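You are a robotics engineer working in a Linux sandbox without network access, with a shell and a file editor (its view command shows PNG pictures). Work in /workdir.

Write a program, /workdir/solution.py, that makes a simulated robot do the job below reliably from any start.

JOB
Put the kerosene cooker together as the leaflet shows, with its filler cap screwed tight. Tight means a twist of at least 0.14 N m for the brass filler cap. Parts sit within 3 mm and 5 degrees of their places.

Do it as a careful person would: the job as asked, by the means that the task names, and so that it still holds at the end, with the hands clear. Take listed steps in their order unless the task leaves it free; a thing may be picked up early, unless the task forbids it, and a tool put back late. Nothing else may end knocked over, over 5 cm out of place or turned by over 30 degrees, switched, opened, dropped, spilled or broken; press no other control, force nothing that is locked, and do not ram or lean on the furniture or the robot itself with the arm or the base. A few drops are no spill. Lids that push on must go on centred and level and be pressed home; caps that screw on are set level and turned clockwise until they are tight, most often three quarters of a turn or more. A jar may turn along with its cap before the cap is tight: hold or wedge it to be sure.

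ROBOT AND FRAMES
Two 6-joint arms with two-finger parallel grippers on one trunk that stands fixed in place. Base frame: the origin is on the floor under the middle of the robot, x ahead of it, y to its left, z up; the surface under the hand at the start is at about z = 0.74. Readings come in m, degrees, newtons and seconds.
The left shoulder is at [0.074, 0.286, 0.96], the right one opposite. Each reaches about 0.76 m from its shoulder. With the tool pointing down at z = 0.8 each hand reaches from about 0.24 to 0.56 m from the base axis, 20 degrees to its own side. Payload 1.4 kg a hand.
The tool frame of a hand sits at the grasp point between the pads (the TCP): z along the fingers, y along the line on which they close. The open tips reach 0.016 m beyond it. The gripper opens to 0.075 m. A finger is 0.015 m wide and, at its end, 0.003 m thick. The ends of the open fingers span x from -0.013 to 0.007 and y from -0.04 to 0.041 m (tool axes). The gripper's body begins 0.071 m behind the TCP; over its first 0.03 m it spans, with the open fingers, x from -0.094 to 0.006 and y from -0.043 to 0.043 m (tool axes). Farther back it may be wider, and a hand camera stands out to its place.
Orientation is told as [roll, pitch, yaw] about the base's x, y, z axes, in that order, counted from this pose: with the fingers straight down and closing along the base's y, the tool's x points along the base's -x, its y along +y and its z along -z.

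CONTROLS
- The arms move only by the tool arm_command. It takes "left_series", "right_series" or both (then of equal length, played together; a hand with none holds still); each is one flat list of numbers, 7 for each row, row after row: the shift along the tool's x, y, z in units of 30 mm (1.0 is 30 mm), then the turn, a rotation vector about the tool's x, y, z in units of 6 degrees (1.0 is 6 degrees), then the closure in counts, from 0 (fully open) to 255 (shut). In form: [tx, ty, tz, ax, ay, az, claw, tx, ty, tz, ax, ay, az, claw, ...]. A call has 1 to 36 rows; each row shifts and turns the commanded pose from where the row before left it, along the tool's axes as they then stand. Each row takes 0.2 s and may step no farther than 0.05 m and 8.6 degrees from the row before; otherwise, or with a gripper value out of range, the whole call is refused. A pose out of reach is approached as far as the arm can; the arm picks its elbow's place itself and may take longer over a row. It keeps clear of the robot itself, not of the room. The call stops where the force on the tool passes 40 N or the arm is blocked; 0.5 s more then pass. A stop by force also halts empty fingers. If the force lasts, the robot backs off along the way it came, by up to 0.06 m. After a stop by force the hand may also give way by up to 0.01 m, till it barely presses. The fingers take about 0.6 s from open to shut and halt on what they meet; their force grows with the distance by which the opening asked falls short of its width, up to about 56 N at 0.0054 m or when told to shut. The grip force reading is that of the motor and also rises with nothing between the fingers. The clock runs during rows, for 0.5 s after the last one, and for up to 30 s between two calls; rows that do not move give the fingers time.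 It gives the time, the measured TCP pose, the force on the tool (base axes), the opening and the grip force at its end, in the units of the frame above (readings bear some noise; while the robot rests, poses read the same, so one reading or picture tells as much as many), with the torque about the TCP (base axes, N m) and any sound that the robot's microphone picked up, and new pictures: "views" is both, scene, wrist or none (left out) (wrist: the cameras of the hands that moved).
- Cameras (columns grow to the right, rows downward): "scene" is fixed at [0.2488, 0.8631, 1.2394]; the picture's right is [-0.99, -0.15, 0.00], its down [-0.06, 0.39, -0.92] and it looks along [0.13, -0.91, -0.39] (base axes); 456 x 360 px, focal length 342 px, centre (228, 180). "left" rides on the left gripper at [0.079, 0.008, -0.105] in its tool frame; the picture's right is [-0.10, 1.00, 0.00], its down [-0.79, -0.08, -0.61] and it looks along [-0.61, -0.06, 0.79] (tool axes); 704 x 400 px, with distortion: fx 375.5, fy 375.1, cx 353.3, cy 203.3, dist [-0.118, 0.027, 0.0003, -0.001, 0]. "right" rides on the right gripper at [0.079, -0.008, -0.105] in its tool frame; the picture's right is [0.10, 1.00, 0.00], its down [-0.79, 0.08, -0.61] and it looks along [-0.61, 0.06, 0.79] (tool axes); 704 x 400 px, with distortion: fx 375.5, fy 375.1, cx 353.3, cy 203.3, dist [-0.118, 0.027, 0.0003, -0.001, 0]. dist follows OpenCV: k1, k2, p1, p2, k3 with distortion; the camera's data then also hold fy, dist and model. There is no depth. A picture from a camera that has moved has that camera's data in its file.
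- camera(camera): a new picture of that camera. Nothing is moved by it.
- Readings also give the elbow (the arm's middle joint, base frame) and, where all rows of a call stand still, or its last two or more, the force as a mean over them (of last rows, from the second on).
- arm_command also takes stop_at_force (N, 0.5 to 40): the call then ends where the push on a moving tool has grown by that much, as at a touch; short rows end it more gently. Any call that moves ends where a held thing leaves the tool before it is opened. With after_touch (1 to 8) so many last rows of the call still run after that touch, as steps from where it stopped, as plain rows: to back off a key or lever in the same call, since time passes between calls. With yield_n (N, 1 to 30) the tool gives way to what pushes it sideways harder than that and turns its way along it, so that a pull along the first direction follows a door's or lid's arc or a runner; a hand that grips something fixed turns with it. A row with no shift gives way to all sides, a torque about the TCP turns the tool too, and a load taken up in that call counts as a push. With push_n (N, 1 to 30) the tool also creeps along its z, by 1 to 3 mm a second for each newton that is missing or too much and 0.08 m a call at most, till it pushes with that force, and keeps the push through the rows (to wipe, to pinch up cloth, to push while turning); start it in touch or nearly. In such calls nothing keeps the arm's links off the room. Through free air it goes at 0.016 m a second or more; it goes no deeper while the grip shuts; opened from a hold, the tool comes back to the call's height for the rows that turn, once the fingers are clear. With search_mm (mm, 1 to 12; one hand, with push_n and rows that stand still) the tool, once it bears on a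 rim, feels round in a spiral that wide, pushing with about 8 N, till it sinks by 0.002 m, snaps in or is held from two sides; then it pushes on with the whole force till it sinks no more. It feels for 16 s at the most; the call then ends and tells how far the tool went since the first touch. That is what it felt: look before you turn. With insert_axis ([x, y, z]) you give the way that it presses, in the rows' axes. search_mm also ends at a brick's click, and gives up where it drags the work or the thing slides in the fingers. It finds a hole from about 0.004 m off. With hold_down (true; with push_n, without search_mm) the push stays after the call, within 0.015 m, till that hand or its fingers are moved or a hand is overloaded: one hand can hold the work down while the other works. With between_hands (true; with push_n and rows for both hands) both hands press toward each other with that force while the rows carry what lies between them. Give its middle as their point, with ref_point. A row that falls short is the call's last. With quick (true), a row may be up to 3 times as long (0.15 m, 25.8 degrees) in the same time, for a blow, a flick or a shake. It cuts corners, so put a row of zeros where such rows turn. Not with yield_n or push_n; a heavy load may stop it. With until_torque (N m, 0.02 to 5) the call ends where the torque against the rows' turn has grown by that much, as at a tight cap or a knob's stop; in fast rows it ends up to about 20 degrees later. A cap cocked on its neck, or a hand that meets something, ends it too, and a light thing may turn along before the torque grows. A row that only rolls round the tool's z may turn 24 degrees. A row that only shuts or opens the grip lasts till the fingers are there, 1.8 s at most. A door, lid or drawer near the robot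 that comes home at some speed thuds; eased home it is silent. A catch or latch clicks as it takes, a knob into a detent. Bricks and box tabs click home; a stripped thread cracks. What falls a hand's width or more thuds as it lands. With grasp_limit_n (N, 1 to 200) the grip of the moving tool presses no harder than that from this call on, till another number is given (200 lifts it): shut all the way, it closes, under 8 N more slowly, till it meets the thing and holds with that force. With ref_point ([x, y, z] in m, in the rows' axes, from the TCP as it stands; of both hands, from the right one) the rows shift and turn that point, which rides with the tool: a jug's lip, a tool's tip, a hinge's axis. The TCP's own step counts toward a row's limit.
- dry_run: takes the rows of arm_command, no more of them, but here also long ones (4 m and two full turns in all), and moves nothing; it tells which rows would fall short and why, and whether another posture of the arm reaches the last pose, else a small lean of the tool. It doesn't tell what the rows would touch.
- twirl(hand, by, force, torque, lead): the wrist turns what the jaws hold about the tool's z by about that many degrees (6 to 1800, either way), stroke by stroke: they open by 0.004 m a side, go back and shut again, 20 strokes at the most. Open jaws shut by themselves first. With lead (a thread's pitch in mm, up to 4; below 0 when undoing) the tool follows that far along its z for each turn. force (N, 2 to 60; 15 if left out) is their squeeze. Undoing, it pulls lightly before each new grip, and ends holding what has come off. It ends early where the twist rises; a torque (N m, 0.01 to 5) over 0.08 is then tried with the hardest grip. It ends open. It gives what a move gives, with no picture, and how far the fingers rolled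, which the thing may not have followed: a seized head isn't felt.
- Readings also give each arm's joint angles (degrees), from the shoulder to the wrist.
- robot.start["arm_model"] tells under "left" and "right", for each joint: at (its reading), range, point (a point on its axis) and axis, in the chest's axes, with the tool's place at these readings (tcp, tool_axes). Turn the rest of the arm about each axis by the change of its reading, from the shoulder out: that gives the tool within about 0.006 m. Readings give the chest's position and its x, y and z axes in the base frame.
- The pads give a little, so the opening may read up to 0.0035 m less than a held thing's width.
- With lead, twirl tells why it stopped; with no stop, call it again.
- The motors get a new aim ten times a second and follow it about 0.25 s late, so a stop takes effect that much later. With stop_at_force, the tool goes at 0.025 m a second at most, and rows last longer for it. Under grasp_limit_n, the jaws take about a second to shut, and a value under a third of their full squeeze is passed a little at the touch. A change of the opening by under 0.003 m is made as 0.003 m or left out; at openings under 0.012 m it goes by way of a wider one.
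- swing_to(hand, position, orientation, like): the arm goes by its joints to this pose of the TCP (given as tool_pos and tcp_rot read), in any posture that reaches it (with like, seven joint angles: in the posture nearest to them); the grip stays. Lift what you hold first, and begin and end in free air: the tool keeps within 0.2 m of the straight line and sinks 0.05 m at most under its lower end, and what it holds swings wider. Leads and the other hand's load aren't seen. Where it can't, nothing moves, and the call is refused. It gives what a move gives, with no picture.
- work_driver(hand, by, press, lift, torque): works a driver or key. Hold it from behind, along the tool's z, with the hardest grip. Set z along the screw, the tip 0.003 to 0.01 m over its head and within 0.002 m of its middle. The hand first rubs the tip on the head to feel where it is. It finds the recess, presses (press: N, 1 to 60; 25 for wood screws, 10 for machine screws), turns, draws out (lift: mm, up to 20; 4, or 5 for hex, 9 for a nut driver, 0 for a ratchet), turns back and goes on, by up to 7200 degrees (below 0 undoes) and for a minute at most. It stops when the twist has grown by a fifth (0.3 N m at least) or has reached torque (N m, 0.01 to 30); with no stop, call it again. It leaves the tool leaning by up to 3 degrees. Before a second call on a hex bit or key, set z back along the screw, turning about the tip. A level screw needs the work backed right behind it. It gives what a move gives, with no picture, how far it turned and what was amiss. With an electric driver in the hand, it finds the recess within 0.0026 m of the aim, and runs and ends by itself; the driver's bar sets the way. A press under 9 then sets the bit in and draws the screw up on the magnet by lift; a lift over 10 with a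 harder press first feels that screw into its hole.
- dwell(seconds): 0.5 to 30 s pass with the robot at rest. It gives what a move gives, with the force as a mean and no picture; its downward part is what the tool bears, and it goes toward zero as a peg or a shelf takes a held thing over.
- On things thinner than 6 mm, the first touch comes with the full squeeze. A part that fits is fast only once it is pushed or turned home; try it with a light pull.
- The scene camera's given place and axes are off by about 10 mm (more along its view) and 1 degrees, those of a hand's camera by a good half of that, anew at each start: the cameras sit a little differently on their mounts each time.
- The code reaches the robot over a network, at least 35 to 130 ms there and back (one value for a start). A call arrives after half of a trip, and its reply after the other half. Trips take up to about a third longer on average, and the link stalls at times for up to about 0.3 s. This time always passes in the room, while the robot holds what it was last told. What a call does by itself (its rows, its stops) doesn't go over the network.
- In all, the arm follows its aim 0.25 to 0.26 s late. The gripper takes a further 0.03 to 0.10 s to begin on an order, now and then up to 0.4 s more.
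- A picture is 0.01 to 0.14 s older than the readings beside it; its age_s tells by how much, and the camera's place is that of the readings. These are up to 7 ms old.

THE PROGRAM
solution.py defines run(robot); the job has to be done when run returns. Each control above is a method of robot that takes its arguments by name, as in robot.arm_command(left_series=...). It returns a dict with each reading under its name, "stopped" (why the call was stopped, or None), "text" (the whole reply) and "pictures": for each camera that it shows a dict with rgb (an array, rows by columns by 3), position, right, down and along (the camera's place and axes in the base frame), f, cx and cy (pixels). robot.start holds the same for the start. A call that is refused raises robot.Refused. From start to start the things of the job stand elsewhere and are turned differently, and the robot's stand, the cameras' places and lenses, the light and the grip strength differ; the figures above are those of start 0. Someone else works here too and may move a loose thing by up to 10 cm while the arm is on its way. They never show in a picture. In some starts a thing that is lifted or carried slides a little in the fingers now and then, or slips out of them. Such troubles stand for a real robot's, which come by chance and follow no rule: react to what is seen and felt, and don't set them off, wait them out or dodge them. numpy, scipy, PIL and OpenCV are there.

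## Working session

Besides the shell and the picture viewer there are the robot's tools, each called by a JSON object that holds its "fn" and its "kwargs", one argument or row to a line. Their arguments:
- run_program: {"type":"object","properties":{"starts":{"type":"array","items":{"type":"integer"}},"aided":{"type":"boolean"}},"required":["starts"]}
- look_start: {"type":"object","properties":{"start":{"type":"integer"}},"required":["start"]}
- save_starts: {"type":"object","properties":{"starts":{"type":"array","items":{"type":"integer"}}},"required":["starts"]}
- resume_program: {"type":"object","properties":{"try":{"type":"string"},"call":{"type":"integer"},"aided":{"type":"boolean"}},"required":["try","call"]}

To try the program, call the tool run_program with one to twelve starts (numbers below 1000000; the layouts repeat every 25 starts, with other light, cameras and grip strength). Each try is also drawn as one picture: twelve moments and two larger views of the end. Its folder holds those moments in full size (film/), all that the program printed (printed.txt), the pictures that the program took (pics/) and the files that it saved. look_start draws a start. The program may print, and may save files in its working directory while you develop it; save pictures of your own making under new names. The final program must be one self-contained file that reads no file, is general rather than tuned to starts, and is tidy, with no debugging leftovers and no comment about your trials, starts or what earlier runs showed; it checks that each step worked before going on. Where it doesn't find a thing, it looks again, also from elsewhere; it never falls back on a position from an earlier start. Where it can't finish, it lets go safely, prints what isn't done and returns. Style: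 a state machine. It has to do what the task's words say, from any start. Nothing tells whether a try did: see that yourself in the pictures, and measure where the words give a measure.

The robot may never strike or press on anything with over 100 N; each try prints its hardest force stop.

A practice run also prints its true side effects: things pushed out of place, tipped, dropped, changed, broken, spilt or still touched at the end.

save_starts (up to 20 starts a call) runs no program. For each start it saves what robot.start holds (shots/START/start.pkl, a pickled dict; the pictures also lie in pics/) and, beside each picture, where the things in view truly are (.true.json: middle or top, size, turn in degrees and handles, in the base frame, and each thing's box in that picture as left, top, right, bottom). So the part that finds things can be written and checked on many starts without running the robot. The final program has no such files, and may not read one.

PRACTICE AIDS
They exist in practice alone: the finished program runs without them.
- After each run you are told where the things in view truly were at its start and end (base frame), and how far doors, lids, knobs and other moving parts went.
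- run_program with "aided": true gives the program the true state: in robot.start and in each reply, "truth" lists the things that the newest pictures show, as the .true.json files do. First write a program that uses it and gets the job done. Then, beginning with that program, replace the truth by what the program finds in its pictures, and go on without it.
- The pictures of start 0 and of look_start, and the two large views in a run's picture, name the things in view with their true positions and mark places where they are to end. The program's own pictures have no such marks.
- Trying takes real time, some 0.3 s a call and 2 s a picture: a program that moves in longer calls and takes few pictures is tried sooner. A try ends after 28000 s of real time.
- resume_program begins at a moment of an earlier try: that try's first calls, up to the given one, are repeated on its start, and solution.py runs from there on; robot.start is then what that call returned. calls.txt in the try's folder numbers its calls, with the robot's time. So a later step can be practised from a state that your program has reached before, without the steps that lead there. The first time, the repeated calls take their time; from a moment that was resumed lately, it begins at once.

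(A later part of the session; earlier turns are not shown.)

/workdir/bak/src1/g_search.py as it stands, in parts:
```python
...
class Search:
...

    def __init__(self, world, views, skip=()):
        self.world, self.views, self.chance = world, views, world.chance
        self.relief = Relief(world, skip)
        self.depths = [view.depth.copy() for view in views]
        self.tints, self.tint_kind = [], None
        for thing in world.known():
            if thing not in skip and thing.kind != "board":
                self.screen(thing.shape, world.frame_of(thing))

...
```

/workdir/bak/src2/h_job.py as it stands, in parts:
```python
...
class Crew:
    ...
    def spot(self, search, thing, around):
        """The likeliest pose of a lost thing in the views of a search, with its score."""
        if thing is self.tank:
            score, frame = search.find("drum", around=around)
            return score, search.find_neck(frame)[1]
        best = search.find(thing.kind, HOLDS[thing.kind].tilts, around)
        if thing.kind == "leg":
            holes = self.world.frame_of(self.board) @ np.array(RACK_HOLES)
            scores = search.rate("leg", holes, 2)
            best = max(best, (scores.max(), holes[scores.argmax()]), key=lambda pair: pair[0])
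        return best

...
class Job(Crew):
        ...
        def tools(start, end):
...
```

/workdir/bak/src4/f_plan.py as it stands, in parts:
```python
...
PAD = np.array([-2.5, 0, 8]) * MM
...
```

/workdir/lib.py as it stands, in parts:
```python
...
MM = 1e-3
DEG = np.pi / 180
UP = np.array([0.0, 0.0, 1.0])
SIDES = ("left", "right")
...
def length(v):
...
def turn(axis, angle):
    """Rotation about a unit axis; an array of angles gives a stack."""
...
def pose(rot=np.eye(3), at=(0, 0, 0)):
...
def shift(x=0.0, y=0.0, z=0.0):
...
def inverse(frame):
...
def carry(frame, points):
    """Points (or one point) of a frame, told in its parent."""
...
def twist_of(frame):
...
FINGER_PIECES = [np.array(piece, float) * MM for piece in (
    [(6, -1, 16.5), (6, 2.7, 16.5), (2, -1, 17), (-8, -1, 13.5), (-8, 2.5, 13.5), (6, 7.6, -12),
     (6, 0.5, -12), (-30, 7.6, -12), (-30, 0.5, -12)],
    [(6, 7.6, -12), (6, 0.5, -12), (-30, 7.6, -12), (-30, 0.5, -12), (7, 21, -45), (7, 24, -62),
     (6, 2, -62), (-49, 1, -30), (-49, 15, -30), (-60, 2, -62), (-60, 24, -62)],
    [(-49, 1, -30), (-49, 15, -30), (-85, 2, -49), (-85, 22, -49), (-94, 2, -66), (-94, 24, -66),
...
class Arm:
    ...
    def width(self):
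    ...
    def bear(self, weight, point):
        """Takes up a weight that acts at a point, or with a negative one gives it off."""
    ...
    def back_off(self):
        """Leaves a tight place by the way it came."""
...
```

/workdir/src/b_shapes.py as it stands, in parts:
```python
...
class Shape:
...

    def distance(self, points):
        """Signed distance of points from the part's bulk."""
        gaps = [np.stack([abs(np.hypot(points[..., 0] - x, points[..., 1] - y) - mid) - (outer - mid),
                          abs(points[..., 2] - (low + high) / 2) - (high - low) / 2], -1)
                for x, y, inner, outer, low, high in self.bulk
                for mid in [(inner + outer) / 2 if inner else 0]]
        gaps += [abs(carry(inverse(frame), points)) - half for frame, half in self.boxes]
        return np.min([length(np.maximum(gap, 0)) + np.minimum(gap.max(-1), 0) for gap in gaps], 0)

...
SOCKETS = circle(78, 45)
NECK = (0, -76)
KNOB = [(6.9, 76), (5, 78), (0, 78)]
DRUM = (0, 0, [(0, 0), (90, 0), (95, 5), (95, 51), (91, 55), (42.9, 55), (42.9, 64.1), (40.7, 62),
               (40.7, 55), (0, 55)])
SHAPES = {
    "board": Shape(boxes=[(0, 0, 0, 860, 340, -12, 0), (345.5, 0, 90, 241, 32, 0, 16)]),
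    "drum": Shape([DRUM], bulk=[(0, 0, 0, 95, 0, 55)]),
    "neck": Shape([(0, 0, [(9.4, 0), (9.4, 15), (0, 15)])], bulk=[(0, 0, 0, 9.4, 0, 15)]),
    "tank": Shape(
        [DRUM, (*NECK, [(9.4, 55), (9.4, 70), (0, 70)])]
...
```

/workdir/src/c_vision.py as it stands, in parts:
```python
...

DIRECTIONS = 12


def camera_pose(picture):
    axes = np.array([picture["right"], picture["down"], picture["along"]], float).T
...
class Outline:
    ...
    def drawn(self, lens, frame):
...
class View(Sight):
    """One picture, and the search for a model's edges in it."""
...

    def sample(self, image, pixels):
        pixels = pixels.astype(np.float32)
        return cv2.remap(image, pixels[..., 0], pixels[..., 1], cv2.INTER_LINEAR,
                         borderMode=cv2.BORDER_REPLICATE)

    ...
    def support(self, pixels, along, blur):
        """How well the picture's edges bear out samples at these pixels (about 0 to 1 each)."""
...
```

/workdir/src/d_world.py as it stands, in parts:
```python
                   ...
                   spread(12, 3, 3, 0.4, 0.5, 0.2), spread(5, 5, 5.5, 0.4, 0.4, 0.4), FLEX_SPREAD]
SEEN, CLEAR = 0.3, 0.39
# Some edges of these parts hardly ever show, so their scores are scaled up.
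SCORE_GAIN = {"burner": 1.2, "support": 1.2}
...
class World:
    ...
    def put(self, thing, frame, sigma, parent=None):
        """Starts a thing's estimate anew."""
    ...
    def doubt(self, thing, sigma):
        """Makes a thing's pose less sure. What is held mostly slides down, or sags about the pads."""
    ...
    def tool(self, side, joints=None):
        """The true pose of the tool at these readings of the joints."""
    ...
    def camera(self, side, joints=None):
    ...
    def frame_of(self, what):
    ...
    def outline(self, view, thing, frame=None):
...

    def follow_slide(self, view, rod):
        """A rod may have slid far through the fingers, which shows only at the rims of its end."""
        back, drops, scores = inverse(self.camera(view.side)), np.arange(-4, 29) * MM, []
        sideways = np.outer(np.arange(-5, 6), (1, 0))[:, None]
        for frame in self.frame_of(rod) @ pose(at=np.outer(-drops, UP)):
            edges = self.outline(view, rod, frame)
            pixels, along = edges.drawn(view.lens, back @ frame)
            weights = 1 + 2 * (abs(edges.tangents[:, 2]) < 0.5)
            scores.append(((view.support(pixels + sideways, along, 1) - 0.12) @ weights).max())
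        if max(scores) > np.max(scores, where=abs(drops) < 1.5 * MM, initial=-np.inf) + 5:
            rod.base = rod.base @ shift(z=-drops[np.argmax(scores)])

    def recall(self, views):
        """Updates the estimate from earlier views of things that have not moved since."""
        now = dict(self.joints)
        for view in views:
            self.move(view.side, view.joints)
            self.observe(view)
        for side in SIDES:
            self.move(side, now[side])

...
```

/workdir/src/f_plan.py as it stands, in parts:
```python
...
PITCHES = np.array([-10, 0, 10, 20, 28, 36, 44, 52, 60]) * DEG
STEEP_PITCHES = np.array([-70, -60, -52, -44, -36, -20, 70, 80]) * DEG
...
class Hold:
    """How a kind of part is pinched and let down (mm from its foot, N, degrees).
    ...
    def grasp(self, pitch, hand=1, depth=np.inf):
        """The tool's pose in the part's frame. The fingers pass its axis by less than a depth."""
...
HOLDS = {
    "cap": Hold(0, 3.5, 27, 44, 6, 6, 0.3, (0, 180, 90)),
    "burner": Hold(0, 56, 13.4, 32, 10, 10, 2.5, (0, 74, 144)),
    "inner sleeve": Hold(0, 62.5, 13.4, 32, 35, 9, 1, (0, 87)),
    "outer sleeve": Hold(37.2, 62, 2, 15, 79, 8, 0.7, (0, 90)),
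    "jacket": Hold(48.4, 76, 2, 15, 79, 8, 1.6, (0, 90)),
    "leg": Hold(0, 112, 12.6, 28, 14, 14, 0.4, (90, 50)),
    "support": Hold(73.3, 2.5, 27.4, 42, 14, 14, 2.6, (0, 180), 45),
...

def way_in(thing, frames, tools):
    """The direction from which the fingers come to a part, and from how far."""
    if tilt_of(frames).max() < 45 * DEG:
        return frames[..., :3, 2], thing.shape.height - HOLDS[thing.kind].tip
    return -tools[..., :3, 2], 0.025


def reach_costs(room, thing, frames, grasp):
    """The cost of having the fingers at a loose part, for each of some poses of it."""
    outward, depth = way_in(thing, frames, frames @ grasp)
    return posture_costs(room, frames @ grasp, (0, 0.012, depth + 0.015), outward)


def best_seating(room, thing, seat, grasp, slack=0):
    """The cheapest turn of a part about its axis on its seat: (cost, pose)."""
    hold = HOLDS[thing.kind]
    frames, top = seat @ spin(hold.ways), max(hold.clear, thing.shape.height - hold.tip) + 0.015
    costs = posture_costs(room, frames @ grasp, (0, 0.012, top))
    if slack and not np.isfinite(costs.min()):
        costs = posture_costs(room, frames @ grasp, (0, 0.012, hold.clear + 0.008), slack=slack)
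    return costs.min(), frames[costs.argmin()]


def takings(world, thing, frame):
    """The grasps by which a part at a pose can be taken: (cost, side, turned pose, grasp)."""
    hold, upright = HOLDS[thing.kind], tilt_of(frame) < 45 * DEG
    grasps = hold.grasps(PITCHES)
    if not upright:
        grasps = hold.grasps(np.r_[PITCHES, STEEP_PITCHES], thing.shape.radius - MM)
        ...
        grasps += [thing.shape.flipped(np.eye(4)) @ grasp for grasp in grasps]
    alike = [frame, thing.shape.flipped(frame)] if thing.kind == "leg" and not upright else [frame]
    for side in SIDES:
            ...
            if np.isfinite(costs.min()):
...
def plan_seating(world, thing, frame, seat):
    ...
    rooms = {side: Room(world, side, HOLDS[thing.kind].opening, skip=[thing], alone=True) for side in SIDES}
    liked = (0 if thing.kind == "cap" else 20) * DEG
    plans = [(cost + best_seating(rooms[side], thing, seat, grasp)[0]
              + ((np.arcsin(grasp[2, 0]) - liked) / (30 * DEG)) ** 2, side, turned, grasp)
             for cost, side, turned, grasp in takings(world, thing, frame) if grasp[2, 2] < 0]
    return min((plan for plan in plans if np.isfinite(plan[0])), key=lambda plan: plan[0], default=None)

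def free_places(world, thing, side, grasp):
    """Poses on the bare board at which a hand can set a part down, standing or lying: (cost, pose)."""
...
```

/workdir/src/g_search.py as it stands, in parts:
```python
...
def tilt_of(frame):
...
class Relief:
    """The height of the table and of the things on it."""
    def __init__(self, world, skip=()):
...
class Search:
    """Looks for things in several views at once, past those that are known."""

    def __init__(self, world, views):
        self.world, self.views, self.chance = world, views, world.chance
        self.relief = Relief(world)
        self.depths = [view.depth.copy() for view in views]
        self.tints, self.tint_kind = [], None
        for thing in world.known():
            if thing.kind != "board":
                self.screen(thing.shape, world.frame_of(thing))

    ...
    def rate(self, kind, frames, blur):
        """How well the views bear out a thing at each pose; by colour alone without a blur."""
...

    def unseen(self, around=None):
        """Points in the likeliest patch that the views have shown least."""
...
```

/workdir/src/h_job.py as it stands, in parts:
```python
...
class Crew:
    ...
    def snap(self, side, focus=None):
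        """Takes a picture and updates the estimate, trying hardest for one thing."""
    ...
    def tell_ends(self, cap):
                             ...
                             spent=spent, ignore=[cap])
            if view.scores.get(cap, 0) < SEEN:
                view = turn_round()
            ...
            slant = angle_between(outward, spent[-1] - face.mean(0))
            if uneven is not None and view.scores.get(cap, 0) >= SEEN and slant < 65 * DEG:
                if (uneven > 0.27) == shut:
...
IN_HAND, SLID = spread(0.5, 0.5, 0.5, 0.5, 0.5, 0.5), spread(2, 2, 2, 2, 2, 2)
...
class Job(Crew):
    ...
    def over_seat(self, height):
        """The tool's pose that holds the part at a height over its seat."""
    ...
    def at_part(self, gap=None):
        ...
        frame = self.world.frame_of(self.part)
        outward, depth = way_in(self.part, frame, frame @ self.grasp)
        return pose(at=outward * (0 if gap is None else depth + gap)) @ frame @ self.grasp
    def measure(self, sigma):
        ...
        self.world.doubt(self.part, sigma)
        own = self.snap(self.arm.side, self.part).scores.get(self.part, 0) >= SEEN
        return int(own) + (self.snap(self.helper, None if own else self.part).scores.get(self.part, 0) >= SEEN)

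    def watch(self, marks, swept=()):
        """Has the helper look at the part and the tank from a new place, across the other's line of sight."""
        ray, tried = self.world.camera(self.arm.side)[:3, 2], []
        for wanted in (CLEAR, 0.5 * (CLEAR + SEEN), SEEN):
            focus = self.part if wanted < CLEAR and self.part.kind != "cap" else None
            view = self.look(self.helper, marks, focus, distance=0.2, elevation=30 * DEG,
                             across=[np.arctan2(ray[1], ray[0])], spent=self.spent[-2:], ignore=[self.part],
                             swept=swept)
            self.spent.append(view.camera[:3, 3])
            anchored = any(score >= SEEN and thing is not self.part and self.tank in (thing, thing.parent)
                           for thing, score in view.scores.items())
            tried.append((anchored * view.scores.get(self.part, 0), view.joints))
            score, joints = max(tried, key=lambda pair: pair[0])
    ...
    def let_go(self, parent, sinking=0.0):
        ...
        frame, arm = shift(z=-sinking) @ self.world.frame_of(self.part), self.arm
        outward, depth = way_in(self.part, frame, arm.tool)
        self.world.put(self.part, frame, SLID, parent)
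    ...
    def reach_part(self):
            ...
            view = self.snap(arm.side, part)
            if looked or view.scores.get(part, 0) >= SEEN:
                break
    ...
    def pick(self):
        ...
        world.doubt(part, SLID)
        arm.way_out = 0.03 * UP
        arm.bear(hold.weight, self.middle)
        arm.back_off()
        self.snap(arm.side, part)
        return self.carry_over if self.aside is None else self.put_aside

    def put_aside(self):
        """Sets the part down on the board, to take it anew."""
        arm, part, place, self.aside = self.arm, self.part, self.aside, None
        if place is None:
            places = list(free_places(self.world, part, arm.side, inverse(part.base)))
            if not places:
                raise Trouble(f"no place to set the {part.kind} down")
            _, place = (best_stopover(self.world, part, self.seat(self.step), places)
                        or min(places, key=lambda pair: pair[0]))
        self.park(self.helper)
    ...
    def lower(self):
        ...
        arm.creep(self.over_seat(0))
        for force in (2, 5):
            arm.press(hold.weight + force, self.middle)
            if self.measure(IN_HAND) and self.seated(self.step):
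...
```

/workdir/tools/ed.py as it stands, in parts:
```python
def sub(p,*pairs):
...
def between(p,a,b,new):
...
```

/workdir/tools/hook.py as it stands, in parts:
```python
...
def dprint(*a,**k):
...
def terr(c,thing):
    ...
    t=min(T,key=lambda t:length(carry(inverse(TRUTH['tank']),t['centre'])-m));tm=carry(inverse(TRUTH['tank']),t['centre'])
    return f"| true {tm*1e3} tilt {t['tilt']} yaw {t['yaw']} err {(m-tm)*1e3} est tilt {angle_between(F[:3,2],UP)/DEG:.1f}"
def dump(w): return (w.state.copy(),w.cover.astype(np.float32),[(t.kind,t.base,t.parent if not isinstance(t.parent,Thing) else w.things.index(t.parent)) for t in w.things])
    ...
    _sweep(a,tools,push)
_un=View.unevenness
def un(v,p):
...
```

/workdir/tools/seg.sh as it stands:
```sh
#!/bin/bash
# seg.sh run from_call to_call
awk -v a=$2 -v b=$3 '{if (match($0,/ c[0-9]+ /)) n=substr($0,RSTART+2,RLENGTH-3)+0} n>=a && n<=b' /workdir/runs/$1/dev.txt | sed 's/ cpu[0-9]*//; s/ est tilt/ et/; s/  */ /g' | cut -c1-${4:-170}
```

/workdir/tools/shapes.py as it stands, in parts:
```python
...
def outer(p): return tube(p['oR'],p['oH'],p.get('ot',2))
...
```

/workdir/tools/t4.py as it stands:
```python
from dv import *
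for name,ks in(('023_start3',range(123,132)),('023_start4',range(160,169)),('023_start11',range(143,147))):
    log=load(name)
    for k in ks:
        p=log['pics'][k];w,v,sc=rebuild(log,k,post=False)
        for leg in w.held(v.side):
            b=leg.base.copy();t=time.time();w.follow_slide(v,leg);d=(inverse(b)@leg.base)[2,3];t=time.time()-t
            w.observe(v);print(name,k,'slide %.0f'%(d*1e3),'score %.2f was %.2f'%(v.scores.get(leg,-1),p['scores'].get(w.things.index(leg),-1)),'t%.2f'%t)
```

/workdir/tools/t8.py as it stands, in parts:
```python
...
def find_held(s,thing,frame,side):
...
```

```bash
cd /workdir/tools; export OMP_NUM_THREADS=1; cat > /tmp/e5.py <<'EOF'
from ed import *
sub('src/b_shapes.py',('''    def distance(self, points):''','''    def overlap(self, grasp):
        """How far fingers at a pose in the part's frame reach down past its top."""
        return self.height - carry(grasp, FINGER_PIECES[0][:5])[:, 2].min()

    def distance(self, points):'''),
('''NECK = (0, -76)
''','''NECK = (0, -76)
PIN = 14 * MM
'''))
between('src/d_world.py','    def follow_slide(self','    def recall(self','''    def follow_slide(self, view, leg):
        """A leg may slide far through the fingers. That shows at its rims, and in the grip's width."""
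        held = leg.shape.overlap(inverse(leg.base))
        by_pin = self.width[view.side] < 1.5 * leg.shape.radius
        overlaps = np.arange(4 * MM, PIN, MM) if by_pin else np.arange(PIN, max(held, PIN) + 4.5 * MM, MM)
        back, scores = inverse(self.camera(view.side)), []
        sideways = np.outer(np.arange(-5, 6), (1, 0))[:, None]
        for frame in self.frame_of(leg) @ pose(at=np.outer(overlaps - held, UP)):
            edges = self.outline(view, leg, frame)
            pixels, along = edges.drawn(view.lens, back @ frame)
            weights = 1 + 2 * (abs(edges.tangents[:, 2]) < 0.5)
            scores.append(((view.support(pixels + sideways, along, 1) - 0.12) @ weights).max())
        nearest = np.clip(held, overlaps[0], overlaps[-1])
        moved = max(scores) > np.array(scores)[abs(overlaps - nearest) < 1.5 * MM].max() + 5
        leg.base = leg.base @ shift(z=(overlaps[np.argmax(scores)] if moved else nearest) - held)

''')
sub('src/f_plan.py',
('"leg": Hold(0, 112,','"leg": Hold(0, 101,'),
('''def way_in(thing, frames, tools):
    """The direction from which the fingers come to a part, and from how far."""
    if tilt_of(frames).max() < 45 * DEG:
        return frames[..., :3, 2], thing.shape.height - HOLDS[thing.kind].tip
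    return -tools[..., :3, 2], 0.025
''','''def way_in(thing, frames, grasp):
    """The direction from which the fingers come to a part, and from how far."""
    if tilt_of(frames).max() < 45 * DEG:
        return frames[..., :3, 2], thing.shape.overlap(grasp)
    return -(frames @ grasp)[..., :3, 2], 0.025
'''),
("way_in(thing, frames, frames @ grasp)","way_in(thing, frames, grasp)"),
("max(hold.clear, thing.shape.height - hold.tip) + 0.015","max(hold.clear, thing.shape.overlap(grasp)) + 0.015"),
('''    alike = [frame,''','''    if thing.kind == "leg":
        grasps += [shift(z=0.011) @ grasp for grasp in grasps]
    alike = [frame,'''),
('''              + ((np.arcsin(grasp[2, 0]) - liked) / (30 * DEG)) ** 2, side, turned, grasp)
''','''              + ((np.arcsin(grasp[2, 0]) - liked) / (30 * DEG)) ** 2
              + 2 * (thing.shape.overlap(grasp) < deepest), side, turned, grasp)
'''),
('''    liked = (0 if thing.kind == "cap" else 20) * DEG
''','''    liked = (0 if thing.kind == "cap" else 20) * DEG
    deepest = thing.shape.height - HOLDS[thing.kind].tip - 5 * MM
'''))
sub('src/g_search.py',
('''    def __init__(self, world, views):
        self.world, self.views, self.chance = world, views, world.chance
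        self.relief = Relief(world)
''','''    def __init__(self, world, views, skip=()):
        self.world, self.views, self.chance = world, views, world.chance
        self.relief = Relief(world, skip)
'''),
('''            if thing.kind != "board":
                self.screen''','''            if thing.kind != "board" and thing not in skip:
                self.screen'''),
('''    def unseen(self''','''    def find_held(self, thing):
        """The pose of a part that has swung and slid between the pads, or None if it has not."""
        pads, frame = self.world.tool(thing.parent) @ pose(at=PAD), self.world.frame_of(thing)
        best, ranges = np.zeros((1, 3)), np.array([30 * DEG, 4.5 * MM, 18 * MM])
        for blur, part, kept in ((4, 1, 8), (4, 0.2, 3), (2, 0.07, 1)):
            moves = np.repeat(best, 2400 // len(best), 0)
            moves += self.chance.normal(size=moves.shape) * self.chance.random((len(moves), 1)) * part * ranges
            swung = pads @ pose(turn((0, 1, 0), moves[:, 0]), np.outer(moves[:, 1], (1, 0, 0))) @ inverse(pads)
            frames = swung @ frame @ pose(at=np.outer(moves[:, 2], UP))
            scores = self.rate(thing.kind, frames, blur)
            best = moves[np.argsort(-scores)[:kept]]
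        if scores.max() > max(self.rate(thing.kind, frame[None], 2)[0], 0.07) + 0.08:
            return frames[scores.argmax()]

    def unseen(self'''))
sub('src/h_job.py',
("way_in(self.part, frame, frame @ self.grasp)","way_in(self.part, frame, self.grasp)"),
("way_in(self.part, frame, arm.tool)","way_in(self.part, frame, inverse(frame) @ arm.tool)"),
('''        own = self.snap(self.arm.side, self.part).scores.get(self.part, 0) >= SEEN
        return int(own) + (self.snap(self.helper, None if own else self.part).scores.get(self.part, 0) >= SEEN)
''','''        own = self.snap(self.arm.side, self.part)
        views = [own, self.snap(self.helper, None if own.sees(self.part) else self.part)]
        self.follow_held(views)
        return sum(view.sees(self.part) for view in views)

    def follow_held(self, views):
        """If the held part does not show in the views of both cameras, finds how it has moved in the fingers."""
        world, part = self.world, self.part
        if part.parent in SIDES and not all(view.sees(part) for view in views):
            frame = Search(world, views, [part]).find_held(part)
            if frame is not None:
                world.put(part, frame, IN_HAND, part.parent)
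                world.doubt(part, SLID)
                world.recall(views)
'''),
('''            self.spent.append(view.camera[:3, 3])
''','''            self.spent.append(view.camera[:3, 3])
            if self.part.parent in SIDES and not view.sees(self.part):
                self.follow_held([self.snap(self.arm.side), view])
'''),
('''        arm.way_out = 0.03 * UP
        arm.bear(hold.weight, self.middle)
        arm.back_off()
        self.snap(arm.side, part)
''','''        arm.bear(hold.weight, self.middle)
        for _ in range(3):
            to_lift = frame[2, 3] + 0.03 - world.frame_of(part)[2, 3]
            if to_lift < 0.01:
                break
            arm.way_out = min(to_lift, 0.035) * UP
            arm.back_off()
            self.snap(arm.side, part)
            world.doubt(part, IN_HAND)
'''),
('''            places = list(free_places(self.world, part, arm.side, inverse(part.base)))
''','''            places = list(free_places(self.world, part, arm.side, inverse(part.base)))
            if not places:
                part.base = inverse(self.grasp)
                places = list(free_places(self.world, part, arm.side, self.grasp))
'''),
('''        for force in (2, 5):
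''','''        deflected = length((arm.tool - self.over_seat(0))[:2, 3]) > 0.012
        for force in () if deflected else (2, 5):
'''),
("            if view.scores.get(cap, 0) < SEEN:","            if not view.sees(cap):"),
("uneven is not None and view.scores.get(cap, 0) >= SEEN and","uneven is not None and view.sees(cap) and"),
("if looked or view.scores.get(part, 0) >= SEEN:","if looked or view.sees(part):"),
)
sub('src/c_vision.py',('''    def sample(self, image''','''    def sees(self, thing):
        return self.scores.get(thing, 0) >= SEEN

    def sample(self, image'''),("DIRECTIONS = 12\n","DIRECTIONS = 12\n# The scores at which a thing counts as seen, and as seen clearly.\nSEEN, CLEAR = 0.3, 0.39\n"))
sub('src/d_world.py',("SEEN, CLEAR = 0.3, 0.39\n",""))
sub('tools/hook.py',("_un=View.unevenness","""_fh=Search.find_held
def fh(s,t):
    F=s.world.frame_of(t);r=_fh(s,t)
    if r is not None: d=twist_of(inverse(F)@r);dprint('  HELD moved',d[:3]*1e3,d[3:]/DEG);NOTES.append('H%d'%SPY.n)
    return r
Search.find_held=fh
_un=View.unevenness"""))
EOF
PYTHONPATH=. python3 /tmp/e5.py; cd ..; ./build.sh tools/hook.py; cd tools; python3 - <<'EOF'
from dv import *
for k,h in HOLDS.items(): print(k,[round(1e3*(SHAPES[k].height-SHAPES[k].overlap(h.grasp(p))-h.tip),1) for p in np.r_[PITCHES,STEEP_PITCHES]])
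EOF
sed -i "s/('023_start11',range(143,147))/('023_start11',range(143,147)),('024_start12',range(120,140))/" t4.py; python3 t4.py; python3 fake.py 16 1
```

```text
cap [np.float64(-1.2), np.float64(-0.5), np.float64(-0.0), np.float64(-0.0), np.float64(-0.0), np.float64(-0.0), np.float64(-0.0), np.float64(-0.0), np.float64(-0.0), np.float64(-0.4), np.float64(-0.4), np.float64(-0.4), np.float64(-0.3), np.float64(-0.3), np.float64(-0.2), np.float64(-0.0), np.float64(-0.0)]
burner [np.float64(-1.2), np.float64(-0.5), np.float64(-0.0), np.float64(0.0), np.float64(0.0), np.float64(0.0), np.float64(-0.0), np.float64(-0.0), np.float64(0.0), np.float64(-0.4), np.float64(-0.4), np.float64(-0.4), np.float64(-0.3), np.float64(-0.3), np.float64(-0.2), np.float64(0.0), np.float64(0.0)]
inner sleeve [np.float64(-1.2), np.float64(-0.5), np.float64(-0.0), np.float64(-0.0), np.float64(0.0), np.float64(0.0), np.float64(0.0), np.float64(0.0), np.float64(0.0), np.float64(-0.4), np.float64(-0.4), np.float64(-0.4), np.float64(-0.3), np.float64(-0.3), np.float64(-0.2), np.float64(-0.0), np.float64(-0.0)]
outer sleeve [np.float64(-1.2), np.float64(-0.5), np.float64(-0.0), np.float64(-0.0), np.float64(0.0), np.float64(0.0), np.float64(0.0), np.float64(0.0), np.float64(0.0), np.float64(-0.4), np.float64(-0.4), np.float64(-0.4), np.float64(-0.3), np.float64(-0.3), np.float64(-0.2), np.float64(-0.0), np.float64(-0.0)]
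jacket [np.float64(-1.2), np.float64(-0.5), np.float64(0.0), np.float64(-0.0), np.float64(0.0), np.float64(0.0), np.float64(0.0), np.float64(0.0), np.float64(0.0), np.float64(-0.4), np.float64(-0.4), np.float64(-0.4), np.float64(-0.3), np.float64(-0.3), np.float64(-0.2), np.float64(0.0), np.float64(0.0)]
leg [np.float64(-1.2), np.float64(-0.5), np.float64(-0.0), np.float64(0.0), np.float64(0.0), np.float64(0.0), np.float64(0.0), np.float64(0.0), np.float64(0.0), np.float64(-0.4), np.float64(-0.4), np.float64(-0.4), np.float64(-0.3), np.float64(-0.3), np.float64(-0.2), np.float64(0.0), np.float64(0.0)]
support [np.float64(-1.2), np.float64(-0.5), np.float64(0.0), np.float64(-0.0), np.float64(-0.0), np.float64(0.0), np.float64(-0.0), np.float64(-0.0), np.float64(0.0), np.float64(-0.4), np.float64(-0.4), np.float64(-0.4), np.float64(-0.3), np.float64(-0.3), np.float64(-0.2), np.float64(0.0), np.float64(0.0)]
023_start3 123 slide -25 score 0.37 was 0.42 t0.25
023_start3 124 slide -17 score 0.33 was 0.40 t0.17
023_start3 127 slide -16 score 0.46 was 0.41 t0.18
023_start3 129 slide -15 score 0.42 was 0.33 t0.19
023_start3 131 slide -15 score 0.40 was 0.34 t0.17
023_start4 160 slide -13 score 0.52 was 0.45 t0.22
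023_start4 161 slide 0 score 0.44 was 0.45 t0.22
023_start4 164 slide -9 score 0.55 was 0.45 t0.25
023_start4 166 slide -10 score 0.43 was 0.38 t0.20
023_start4 168 slide -8 score 0.55 was 0.48 t0.23
023_start11 144 slide 0 score 0.54 was 0.54 t0.18
023_start11 145 slide 0 score 0.52 was 0.48 t0.26
024_start12 122 slide -9 score 0.63 was 0.62 t0.20
024_start12 123 slide 0 score 0.53 was 0.53 t0.19
024_start12 125 slide 0 score 0.44 was 0.43 t0.20
024_start12 127 slide 0 score 0.39 was 0.39 t0.19
024_start12 134 slide -22 score 0.52 was 0.50 t0.15
024_start12 135 slide -5 score 0.50 was 0.47 t0.15
024_start12 139 slide -16 score 0.38 was 0.48 t0.14
== 16
missing board
The cooker is assembled, its cap tight.
c427 p135 t854 cpu35 []
cap:r0 bur:r10 inn:l28 out:l36 jac:l36 leg:r20 leg:r28 leg:r10 leg:r20 sup:r28 cpu 36
== 1
  set at [ 340.  -100.   766.9] 99.9980455898923
The cooker is assembled, its cap tight.
c446 p138 t916 cpu74 []
cap:r136 cap:r60 bur:l28 inn:l36 out:l44 jac:l44 leg:l60 leg:r36 leg:r36 leg:r20 sup:r36 cpu 40
```

```bash
cd /workdir; for r in 16 18 28 31 34; do echo == $r; awk '/^[a-z_]+ \[/{printf "%s%s", ($1=="approach"?"\n" substr($2,2,3) ":":""), " " substr($1,1,2)} /^  p[0-9]/{printf "."}' runs/024_start$r/dev.txt; echo; done; tools/seg.sh 024_start18 560 600 150
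```

```text
== 16
 su............ se..
cap: ap.. pi.. ca... al...... lo.. re ch.. ta................ se..
bur: ap.. pi.. ca.. al.... lo.. re ch..
inn: ap.. pi.. ca... al.... lo.. re ch..
out: ap.. pi.. ca.. al.. lo.. re ch..
jac: ap.. pi.. ca.. al........... lo...... al.. lo.. re ch..
leg: ap.. pi.. ca.. al.... lo.. re ch..
leg: ap.. pi.. ca.. al.. lo.. re ch..
leg: ap.. pi.. ca.. al.... lo.. re ch..
leg: ap.. pi.. ca.. al.. lo.. re ch..
sup: ap.. pi.. ca.. al.... lo...... al.... lo.. re ch.. in.. fi
== 18
 su............ se..
cap: ap.. pi.. ca... al.. lo.. re ch.. ta................
bur: ap.. pi.. ca.... al.. lo.. re ch..
inn: ap.. pi.. ca.. al........ lo.. re ch..
out: ap.. pi.. ca.. al...... lo.. re ch..
jac: ap.. pi.. ca.. al...... lo...... al...... lo.. re ch..
leg: ap.... pi.. ca.. al........ lo.. re ch..
leg: ap.... pi.. ca.... al............... lo.. re ch..
leg: ap.... pi.. ca.. al.... lo.. re ch..
leg: ap.. pi.. ca.. al.... lo.. re ch..
sup: ap.. pi.. ca... al.. lo.. re ch.. in.. fi
== 28
 su............ se..
cap: ap.. pi.. ca.... al.... lo.. re ch.. ta..................
bur: ap.. pi.. ca.. al.... lo.. re ch..
inn: ap.. pi.. ca.. al........ lo.. re ch..
out: ap.. pi.. ca.. al.. lo.. re ch..
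jac: ap.. pi.. ca.. al........ lo.. re ch..
leg: ap.... pi.. ca.. al.... lo.. re ch..
leg: ap.. pi.. ca.. al.. lo.. re ch..
leg: ap.. pi.. ca... al.. lo.. re ch..
leg: ap.. pi.. ca.. al.... lo.. re ch..
sup: ap.. pi.. ca... al.... lo.. re ch.. in.. fi
== 31
 su............ se..
cap: ap.. pi.. ca.. al...... lo.. re ch.. ta................
bur: ap.. pi.. ca... al.. lo.... re ch..
inn: ap.. pi.. ca.. al...... lo.... re ch..
out: ap.. pi.. ca... al.. lo.. re ch..
jac: ap.. pi.. ca.. al...... lo.. re ch..
leg: ap.... pi.. ca.... al.... lo.. re ch..
leg: ap.. pi.. ca.... al........... lo.. re ch..
leg: ap.. pi.. ca.. al.... lo.. re ch..
leg: ap.. pi.. ca.. al.. lo.. re ch..
sup: ap.. pi.. ca... al.... lo.. re ch.. in.. fi
== 34
 su............ se..
cap: ap.. pi.. ca.. al.... lo.... re ch.. ta................
bur: ap.. pi.. ca... al.... lo.. re ch..
inn: ap.. pi.. ca... al.. lo.. re ch..
out: ap.. pi.. ca.. al.. lo...... al.. lo.. re ch..
jac: ap.. pi.. ca.. al........ lo...... al.. lo.. re ch..
leg: ap.. pi.. ca.. al.... lo.. re ch..
leg: ap.. pi.. ca.. al.... lo.. re ch..
leg: ap.... pi.. ca.. al.. lo.. re ch..
leg: ap.. pi.. ca.. al........ lo.. re ch..
sup: ap.. pi.. ca... al.... lo...... al.... lo....... al............ lo.. re ch.. in.. fi
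 p161 c560 l w0.0 t42 b69 c50 b51 j49 s37 off 3.0 13.7 0.7 | true [ 56. 53. 144.] tilt 1 yaw -61.0 err [-0.1 0.2 0.2] et 0.7
 p162 c564 r w11.9 i40 o45 j53 l31 LEG57 off 2.0 22.3 0.3 | true [ 53. 56. 153.] tilt 0 yaw -61.0 err [ 0.7 -0.1 -0.2] et 0.3
 p163 c565 l w0.0 t41 b68 c48 b51 j54 s35 off 2.0 22.3 0.3 | true [ 53. 56. 153.] tilt 0 yaw -61.0 err [ 0.7 -0.1 -0.2] et 0.3
lower [leg] c565 t1417 right q[33.6 38.3 65.1 29.2 91.4 3.4]
 p164 c569 r w11.9 o41 j51 l24 LEG56 off 0.4 -0.1 0.3 | true [ 55. 55. 130.] tilt 1 yaw -61.0 err [-0. 0.5 0.4] et 0.3
 p165 c570 l w0.0 t42 b70 c50 b46 j55 s36 off 0.4 -0.1 0.3 | true [ 55. 55. 130.] tilt 1 yaw -61.0 err [-0. 0.5 0.4] et 0.3
release [leg] c570 t1428 right q[33.7 38.5 69.7 24.6 91.6 2.8]
check [leg] c573 t1437 right q[33.6 38.7 58.3 35.6 91.4 2.7]
 p166 c574 r w28.1 i50 o44 j46 l32 LEG42 off 1.3 -0.3 1.5 | true [ 56. 56. 130.] tilt 1 yaw -57.0 err [-0.2 -0.4 0.2] et 1.5
 p167 c575 l w0.0 t42 b70 c52 b45 j52 LEG19 s37 off 1.3 -0.3 1.5 | true [ 56. 56. 130.] tilt 1 yaw -57.0 err [-0.2 -0.4 0.2] et 1.5
approach [leg] c575 t1437 right q[33.6 38.8 57.9 35.7 91.6 2.7]
 p168 c579 r w28.1 t44 b64 b65 l35 l18 s44 LEG29 | true [346. -71. 75.] tilt 0 yaw -90.0 err [0.9 1.1 0.9] et 0.1
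 p169 c582 r w0.0 t54 b56 l33 s50 LEG54 | true [346. -71. 75.] tilt 0 yaw -90.0 err [1.3 1.6 0.9] et 0.1
 p170 c585 r w28.1 t46 b63 LEG26 l41 l18 s45 | true [346. -71. 75.] tilt 0 yaw -90.0 err [1.3 1.6 0.9] et 0.1
 p171 c587 r w28.1 t51 b64 LEG37 l37 l13 s45 | true [346. -71. 75.] tilt 0 yaw -90.0 err [0.9 1.5 0.7] et 0.1
pick [leg] c591 t1482 right q[ 4.9 -0.2 131.5 9.6 91.4 3.7]
 p172 c592 r w28.1 t45 b64 LEG49 l37 l28 s43 | true [346. -71. 75.] tilt 0 yaw -90.0 err [0.9 1.5 0.7] et 0.1
 p173 c596 r w11.9 t47 b62 l30 s44 LEG48 | true [344. -71. 106.] tilt 0 yaw -89.0 err [ 1.1 2. -0.2] et 0.2
carry_over [leg] c596 t1490 right q[ 5.2 -2.9 126.6 17.2 91.8 3.8]
```

```bash
cd /workdir; f(){ awk -v k="$2" '/^[a-z_]+ \[/{on=(index($0,"[" k)>0 && $1!="approach" && $1!="inspect" && $1!="finish")} on' runs/024_start$1/dev.txt | sed 's/ cpu[0-9]*//; s/ est tilt/ et/; s/  */ /g; s/ [a-z]-\?[0-9][0-9]\? / /g; s/ [a-z]-\?[0-9][0-9]\? / /g; s/ yaw [-0-9.]*//' | cut -c1-130; }; f 34 support; f 16 support; f 16 jacket
```

```text
pick [support] c619 t1597 left q[-48. 67.6 56.2 14. 88.4 -2.2]
 p182 c620 l w41.6 SUP45 | true [210.4 37.7 13. ] tilt 0 err [-0.1 -0.5 -1.1] et 0.1
 p183 c624 l w28.6 SUP38 | true [206.4 36.6 33. ] tilt 1 err [ 0.4 0.2 -0.9] et 0.7
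carry_over [support] c624 t1606 left q[-47.9 65. 56.3 17.2 88.2 -2.2]
 BEHIND 625 left aim [-42.9 24.2 78.2 23.5 88.1 14. ] at [-43.5 22. 82.7 21.1 88.3 13.1] tcp [ 460.4 -67.7 1032.4] F [2.7, -3.5, -
 p184 c628 l w28.6 l38 SUP39 off 0.8 48.5 0.6 | true [ -0. 1. 252.] tilt 1 err [-0.5 0.1 -0.5] et 0.6
 p185 c633 r w0.0 j37 SUP30 off 0.9 22.5 0.2 | true [ -1. 1. 225.] tilt 0 err [1.5 0.6 0.5] et 0.2
 p186 c638 r w0.0 j52 SUP44 off 0.5 22.7 0.2 | true [ -1. 1. 225.] tilt 0 err [0.7 0. 0.7] et 0.2
align [support] c638 t1638 left q[-29.7 15.4 95.4 28.4 102. 11.9]
 p187 c642 l w28.6 SUP36 off 2.0 15.5 0.5 | true [ -1. -0. 219.] tilt 1 err [-0.6 0.1 -0.5] et 0.5
 p188 c643 r w0.0 j54 SUP45 off 1.6 15.5 0.4 | true [ -1. -0. 219.] tilt 0 err [-0.4 0.5 -0.5] et 0.4
 p189 c646 l w28.6 l51 SUP36 off 0.2 17.7 0.3 | true [ 0. 0. 221.] tilt 0 err [ 0.2 0.6 -0.3] et 0.1
 p190 c647 r w0.0 j56 l23 SUP45 off 0.1 17.8 0.4 | true [ 0. 0. 221.] tilt 0 err [ 0.2 0.6 -0.2] et 0.1
lower [support] c647 t1659 left q[-29.7 15.4 96.4 27.7 102.2 12.2]
 p191 c651 l w28.6 SUP36 off 7.5 7.3 4.7 | true [ -0.1 7. 211. ] tilt 5 err [ 0.1 0.4 -0.7] et 4.7
 p192 c652 r w0.0 l-3 SUP45 off 7.6 7.4 4.7 | true [ -0.1 7. 211. ] tilt 5 err [ 0.1 0.4 -0.6] et 4.7
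 p193 c655 l w28.6 SUP39 off 8.4 7.4 4.8 | true [ -0.1 8. 211. ] tilt 5 err [ 0.1 0.2 -0.7] et 4.8
 p194 c656 r w0.0 l-2 SUP43 off 8.3 7.5 4.8 | true [ -0.1 8. 211. ] tilt 5 err [ 0.1 0.2 -0.5] et 4.8
 p195 c658 l w28.6 l48 SUP39 off 3.2 22.5 0.5 | true [ -3. 1.9 226. ] tilt 0 err [ 0.2 -0.2 -0.5] et 0.4
 p196 c659 r w0.0 j55 SUP48 off 3.1 22.5 0.5 | true [ -3. 1.9 226. ] tilt 0 err [ 0.3 0. -0.5] et 0.4
align [support] c659 t1685 left q[-29.9 17.9 90.3 34.4 101. 11.5]
 p197 c662 l w28.6 SUP39 off 1.2 16.7 0.1 | true [ 0. -1. 220.] tilt 0 err [ 0.1 0.6 -0.3] et 0.1
 p198 c663 r w0.0 j55 SUP46 off 1.1 16.7 0.1 | true [ 0. -1. 220.] tilt 0 err [ 0.2 0.7 -0.3] et 0.1
 p199 c667 l w28.6 SUP39 off 0.8 16.8 0.3 | true [ 0. 0. 220.] tilt 0 err [ 0.5 0.2 -0.2] et 0.3
 p200 c668 r w0.0 j58 SUP45 off 0.8 16.9 0.3 | true [ 0. 0. 220.] tilt 0 err [ 0.5 0.1 -0.1] et 0.3
lower [support] c668 t1707 left q[-30. 18.2 90.7 34.2 101.4 11.7]
 p201 c672 l w28.6 SUP38 off 7.3 14.5 0.7 | true [ -0.1 6. 218. ] tilt 1 err [-0.7 1.9 -0.5] et 0.7
 p202 c673 r w0.0 j53 SUP44 off 7.6 14.3 0.7 | true [ -0.1 6. 218. ] tilt 1 err [-0.3 2.2 -0.7] et 0.7
 p203 c676 l w28.6 l28 SUP38 off 6.8 13.5 0.2 | true [ 0.9 6. 217. ] tilt 0 err [ 0.2 1.5 -0.5] et 0.2
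 p204 c677 r w0.0 j53 SUP44 off 6.4 13.7 0.3 | true [ 0.9 6. 217. ] tilt 0 err [-0.1 1.1 -0.3] et 0.2
 p205 c679 l w28.6 SUP40 off 2.8 15.1 0.5 | true [ -3. -1.1 219. ] tilt 1 err [ 0.5 1.2 -0.9] et 0.5
 p206 c680 r w0.0 j52 SUP42 off 3.0 15.4 0.5 | true [ -3. -1.1 219. ] tilt 1 err [ 0.3 1. -0.6] et 0.5
 p207 c684 r w0.0 i12 l44 SUP42 off 2.0 16.5 0.5 | true [ -3. -0.1 219. ] tilt 0 err [ 1.5 -0.1 0.5] et 0.5
align [support] c684 t1740 left q[-30.1 17.3 92.7 32.2 100.9 11.5]
 p208 c688 l w28.6 SUP37 off 1.9 15.7 0.5 | true [ 0. -1. 219.] tilt 0 err [-1.3 0.8 -0.3] et 0.5
 p209 c689 r w0.0 i17 l42 SUP41 off 1.9 15.5 0.5 | true [ 0. -1. 219.] tilt 0 err [-1.3 0.7 -0.5] et 0.5
 p210 c693 l w28.6 SUP38 off 2.3 17.0 0.2 | true [ 0. -1. 220.] tilt 0 err [-2. 1. -0.] et 0.1
 p211 c694 r w0.0 i9 l42 SUP42 off 2.3 16.9 0.2 | true [ 0. -1. 220.] tilt 0 err [-2. 1. -0.1] et 0.1
 p212 c698 l w28.6 SUP39 off 3.1 15.8 0.4 | true [ -1. -2. 219.] tilt 0 err [-1.4 1.1 -0.2] et 0.4
 p213 c699 r w0.0 i17 l43 SUP40 off 3.1 15.8 0.3 | true [ -1. -2. 219.] tilt 0 err [-1.4 1.1 -0.2] et 0.3
 p214 c703 l w28.6 SUP38 off 1.5 17.3 0.5 | true [ 1. -2. 221.] tilt 0 err [-1.4 1.4 -0.7] et 0.5
 p215 c704 r w0.0 i11 l44 SUP41 off 1.7 17.2 0.4 | true [ 1. -2. 221.] tilt 0 err [-1.5 1.3 -0.8] et 0.4
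 p216 c707 r w0.0 b58 l9 SUP36 off 1.5 17.7 0.4 | true [ 1. -2. 221.] tilt 0 err [ 0.1 1.8 -0.3] et 0.4
 p217 c712 r w0.0 l8 SUP39 off 1.3 17.8 0.4 | true [ 1. -1. 221.] tilt 0 err [ 0.1 0.9 -0.2] et 0.4
 p218 c715 l w28.6 SUP37 off 1.6 17.1 0.1 | true [ 1. -1. 221.] tilt 0 err [-2. 0.8 -0.9] et 0.1
 p219 c716 r w0.0 l7 SUP37 off 1.0 17.1 0.1 | true [ 1. -1. 221.] tilt 0 err [-1.6 1.1 -0.9] et 0.1
lower [support] c716 t1819 left q[-30.3 17.1 92.9 31.9 100.8 11.5]
 p220 c720 l w28.6 l-1 SUP35 off 1.1 -0.6 0.6 | true [ -0. 1. 203.] tilt 0 err [-0.8 -0.4 -0.6] et 0.3
 p221 c721 r w0.0 l19 SUP41 off 0.8 -0.4 0.5 | true [ -0. 1. 203.] tilt 0 err [-0.6 -0.2 -0.4] et 0.3
release [support] c721 t1831 left q[-30.3 18.2 95.5 28.3 100.3 11.1]
check [support] c724 t1840 left q[-30.4 18.3 86.8 37.5 100. 10.9]
 p222 c725 l w41.6 j46 SUP48 off 0.5 -1.3 0.5 | true [ -0. 1. 202.] tilt 0 err [-0.2 0. -0.3] et 0.2
 p223 c726 r w0.0 l-2 SUP36 off 0.6 -0.9 0.5 | true [ -0. 1. 202.] tilt 0 err [-0.4 -0.3 0.1] et 0.2
pick [support] c591 t1470 right q[ 10.4 39.3 104.4 14. 74.1 -29.3]
 p173 c592 r w41.7 SUP49 | true [199. 94. 13.] tilt 0 err [-0.2 -0.5 -0.9] et 0.1
 p174 c596 r w28.6 j0 SUP51 | true [199. 92. 40.] tilt 1 err [ 0.4 -0.4 -1.1] et 0.5
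carry_over [support] c596 t1478 right q[ 10.4 35.6 103. 19.4 74.1 -28.9]
 p175 c601 r w28.6 l53 SUP48 off 9.1 62.5 3.8 | true [ -1. 8. 266.] tilt 4 err [-0.5 -0. -0.5] et 3.8
 p176 c606 l w0.0 l42 SUP51 off 1.9 22.8 0.5 | true [ -2. 1. 226.] tilt 0 err [ 0.7 -0.4 -0.2] et 0.5
align [support] c606 t1503 right q[40.9 23.1 78.1 52.6 85.6 -5.5]
 p177 c610 r w28.6 o39 SUP49 off 1.9 16.8 0.2 | true [ -1. -1. 220.] tilt 0 err [ 0.1 -0.5 -0.2] et 0.1
 p178 c611 l w0.0 l43 SUP46 off 1.9 16.8 0.2 | true [ -1. -1. 220.] tilt 0 err [ 0.1 -0.5 -0.2] et 0.1
 p179 c614 r w28.6 o42 SUP49 off 0.7 18.6 0.2 | true [ 0. 0. 222.] tilt 0 err [ 0.5 -0.8 -0.4] et 0.2
 p180 c615 l w0.0 l47 SUP47 off 0.8 18.7 0.2 | true [ 0. 0. 222.] tilt 0 err [ 0.5 -0.8 -0.3] et 0.2
lower [support] c615 t1523 right q[40.6 23.2 78.6 52.6 85.2 -5.6]
 p181 c619 r w28.6 o34 SUP50 off 11.4 11.1 3.6 | true [ -2. 9. 214.] tilt 4 err [-0.2 1.2 0.1] et 3.6
 p182 c620 l w0.0 l-14 SUP41 off 11.1 11.2 3.6 | true [ -2. 9. 214.] tilt 4 err [-0.1 0.9 0.2] et 3.6
 p183 c623 r w28.6 o36 SUP51 off 13.9 10.2 4.7 | true [ -1. 12. 213.] tilt 5 err [-0.3 0.6 0.2] et 4.7
 p184 c624 l w0.0 l-1 SUP43 off 14.0 10.2 4.7 | true [ -1. 12. 214.] tilt 5 err [-0.4 0.8 -0.9] et 4.7
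 p185 c626 r w28.6 o38 SUP50 off 1.8 20.4 0.3 | true [ -1. 0. 224.] tilt 0 err [-0.2 0.6 -0.6] et 0.3
 p186 c627 l w0.0 l16 SUP49 off 1.8 20.5 0.3 | true [ -1. 0. 224.] tilt 0 err [-0.2 0.7 -0.5] et 0.3
align [support] c627 t1548 right q[40.4 24.7 75.8 54.9 84.8 -5.6]
 p187 c630 r w28.6 o46 SUP49 off 1.1 17.8 0.2 | true [ 2. -1. 221.] tilt 0 err [-0.5 0.9 -0.2] et 0.2
 p188 c631 l w0.0 l18 SUP48 off 1.1 17.9 0.2 | true [ 2. -1. 221.] tilt 0 err [-0.5 0.9 -0.1] et 0.2
 p189 c634 r w28.6 o40 SUP51 off 0.9 17.9 0.1 | true [ 1. -2. 221.] tilt 0 err [-0.3 1. -0.1] et 0.1
 p190 c635 l w0.0 l15 SUP48 off 0.8 17.9 0.2 | true [ 1. -2. 221.] tilt 0 err [-0.3 1.1 -0.1] et 0.2
lower [support] c635 t1566 right q[40.5 24.3 76.8 54.4 84.8 -5.5]
 p191 c639 r w28.6 o44 SUP47 off 1.0 -0.6 0.5 | true [ 1. 0. 202.] tilt 0 err [ 0.4 -0.1 0.4] et 0.3
 p192 c640 l w0.0 l61 SUP43 off 1.0 -1.0 0.4 | true [ 1. 0. 202.] tilt 0 err [0.1 0.5 0. ] et 0.3
release [support] c640 t1579 right q[40.4 24.9 80.2 50.7 85.2 -5.4]
check [support] c643 t1588 right q[40.2 25.6 70.3 60. 85.1 -5.4]
 p193 c644 r w41.7 j35 SUP47 off 0.9 -1.1 0.2 | true [ 1. 0. 202.] tilt 0 err [ 0.2 0.5 -0.1] et 0.2
 p194 c645 l w0.0 l39 SUP45 off 1.2 -1.5 0.3 | true [ 1. 0. 202.] tilt 0 err [-0. 0.9 -0.5] et 0.2
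pick [jacket] c350 t888 left q[-11.7 25.4 109. 6.6 92.8 4.9]
 c351 l w15.3 JAC55 | true [-203. 68. 45.] tilt 0 err [-0.8 0. 0.1] et 0.2
 c355 l w2.0 JAC59 | true [-204. 68. 77.] tilt 1 err [-0.4 0.9 0.1] et 1.3
carry_over [jacket] c355 t895 left q[-11.6 22.2 105.9 12.4 93. 5.1]
 c359 l w2.0 JAC62 off 3.8 116.3 1.3 | true [ -4. 0. 260.] tilt 1 err [ 0.1 -1.5 0.3] et 1.3
 c365 r w0.0 b55 JAC70 off 0.7 87.9 0.3 | true [ 1. 1. 232.] tilt 0 err [-1.2 -0.6 -0.1] et 0.3
align [jacket] c365 t922 left q[-39.8 28.1 60. 52.8 82.5 -7.4]
 c370 l w2.0 l31 JAC57 off 1.3 12.5 0.3 | true [ 1. 0. 156.] tilt 0 err [-0.1 -0.8 0.5] et 0.3
 c371 r w0.0 b62 JAC60 off 1.5 12.3 0.3 | true [ 1. 0. 156.] tilt 0 err [ 0.2 -0.6 0.3] et 0.3
 c375 l w2.0 l31 JAC57 off 1.8 10.9 0.4 | true [ 1. -1. 155.] tilt 0 err [-1. -0.5 -0.1] et 0.4
 c376 r w0.0 b62 JAC57 off 1.6 10.7 0.3 | true [ 1. -1. 155.] tilt 0 err [-0.7 -0.4 -0.3] et 0.3
 p100 c380 l w2.0 l31 JAC58 off 1.8 10.4 0.4 | true [ -1. -1. 154.] tilt 0 err [-0.1 -0.1 0.4] et 0.4
 p101 c381 r w0.0 b60 JAC57 off 1.7 10.3 0.3 | true [ -1. -1. 154.] tilt 0 err [ 0. -0. 0.3] et 0.3
 p102 c385 l w2.0 o54 JAC59 off 1.7 8.5 0.3 | true [ 0. -1. 152.] tilt 0 err [ 0.1 -0.5 0.5] et 0.3
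 p103 c386 r w0.0 b60 JAC53 off 1.5 8.4 0.2 | true [ 0. -1. 152.] tilt 0 err [ 0.4 -0.2 0.4] et 0.2
 p104 c390 r w0.0 b60 JAC56 off 0.6 8.9 0.2 | true [ 1. 0. 153.] tilt 0 err [-0.9 -0.4 -0.1] et 0.2
 p105 c394 l w2.0 l35 JAC61 off 0.5 10.4 0.1 | true [ 0. 0. 154.] tilt 0 err [ 0.3 -0.3 0.4] et 0.1
 p106 c395 r w0.0 b60 JAC60 off 0.5 10.5 0.1 | true [ 0. 0. 154.] tilt 0 err [ 0.2 -0.3 0.5] et 0.1
lower [jacket] c395 t995 left q[-39.8 26.3 80.5 34.6 82.9 -7.5]
 p107 c399 l w2.0 o51 JAC62 off 4.6 8.6 1.2 | true [ 2. 4. 152.] tilt 1 err [-0.2 -0.7 0.5] et 1.2
 p108 c400 r w0.0 b58 JAC60 off 4.9 8.6 1.2 | true [ 2. 4. 152.] tilt 1 err [-0.1 -0.4 0.6] et 1.2
 p109 c403 l w2.0 o54 JAC59 off 0.9 2.0 0.9 | true [ -1. -1. 146.] tilt 1 err [-0.3 -0. -0. ] et 0.9
 p110 c404 r w0.0 b59 JAC59 off 0.8 2.0 1.0 | true [ -1. -1. 146.] tilt 1 err [-0.2 0. 0. ] et 1.0
 p111 c406 l w2.0 l40 JAC60 off 3.8 16.1 1.2 | true [ -1. 3. 160.] tilt 1 err [ 0.6 -0.2 0.1] et 1.2
 p112 c407 r w0.0 b53 JAC60 off 3.9 16.1 1.2 | true [ -1. 3. 160.] tilt 1 err [0.7 0. 0.1] et 1.2
align [jacket] c407 t1018 left q[-40.3 27.5 76.8 38. 81.4 -7.3]
 p113 c411 l w2.0 l30 JAC60 off 0.8 12.5 0.6 | true [ 1. 0. 156.] tilt 1 err [-0.1 -0. 0.5] et 0.6
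 p114 c412 r w0.0 b61 JAC57 off 0.9 12.4 0.6 | true [ 1. 0. 156.] tilt 1 err [-0. -0. 0.4] et 0.6
lower [jacket] c412 t1030 left q[-40.1 27.6 77.5 37.5 82.5 -7.4]
 p115 c416 l w2.0 o51 JAC58 off 1.9 0.4 0.3 | true [ 0. -1. 144.] tilt 0 err [ 0.3 -0.8 0.4] et 0.3
 p116 c417 r w0.0 b60 JAC60 off 1.8 0.6 0.2 | true [ 0. -1. 144.] tilt 0 err [ 0.3 -0.7 0.6] et 0.2
release [jacket] c417 t1041 left q[-40.1 27.8 79.7 35.5 82.8 -7.4]
check [jacket] c420 t1049 left q[-40. 28.6 72.5 43. 83.1 -7.3]
 p117 c421 l w15.1 o52 JAC57 off 2.0 0.2 0.3 | true [ 0. -1. 144.] tilt 0 err [ 0.1 -0.9 0.2] et 0.3
 p118 c422 r w0.0 b63 JAC61 off 1.9 0.4 0.2 | true [ 0. -1. 144.] tilt 0 err [ 0. -0.8 0.4] et 0.2
```

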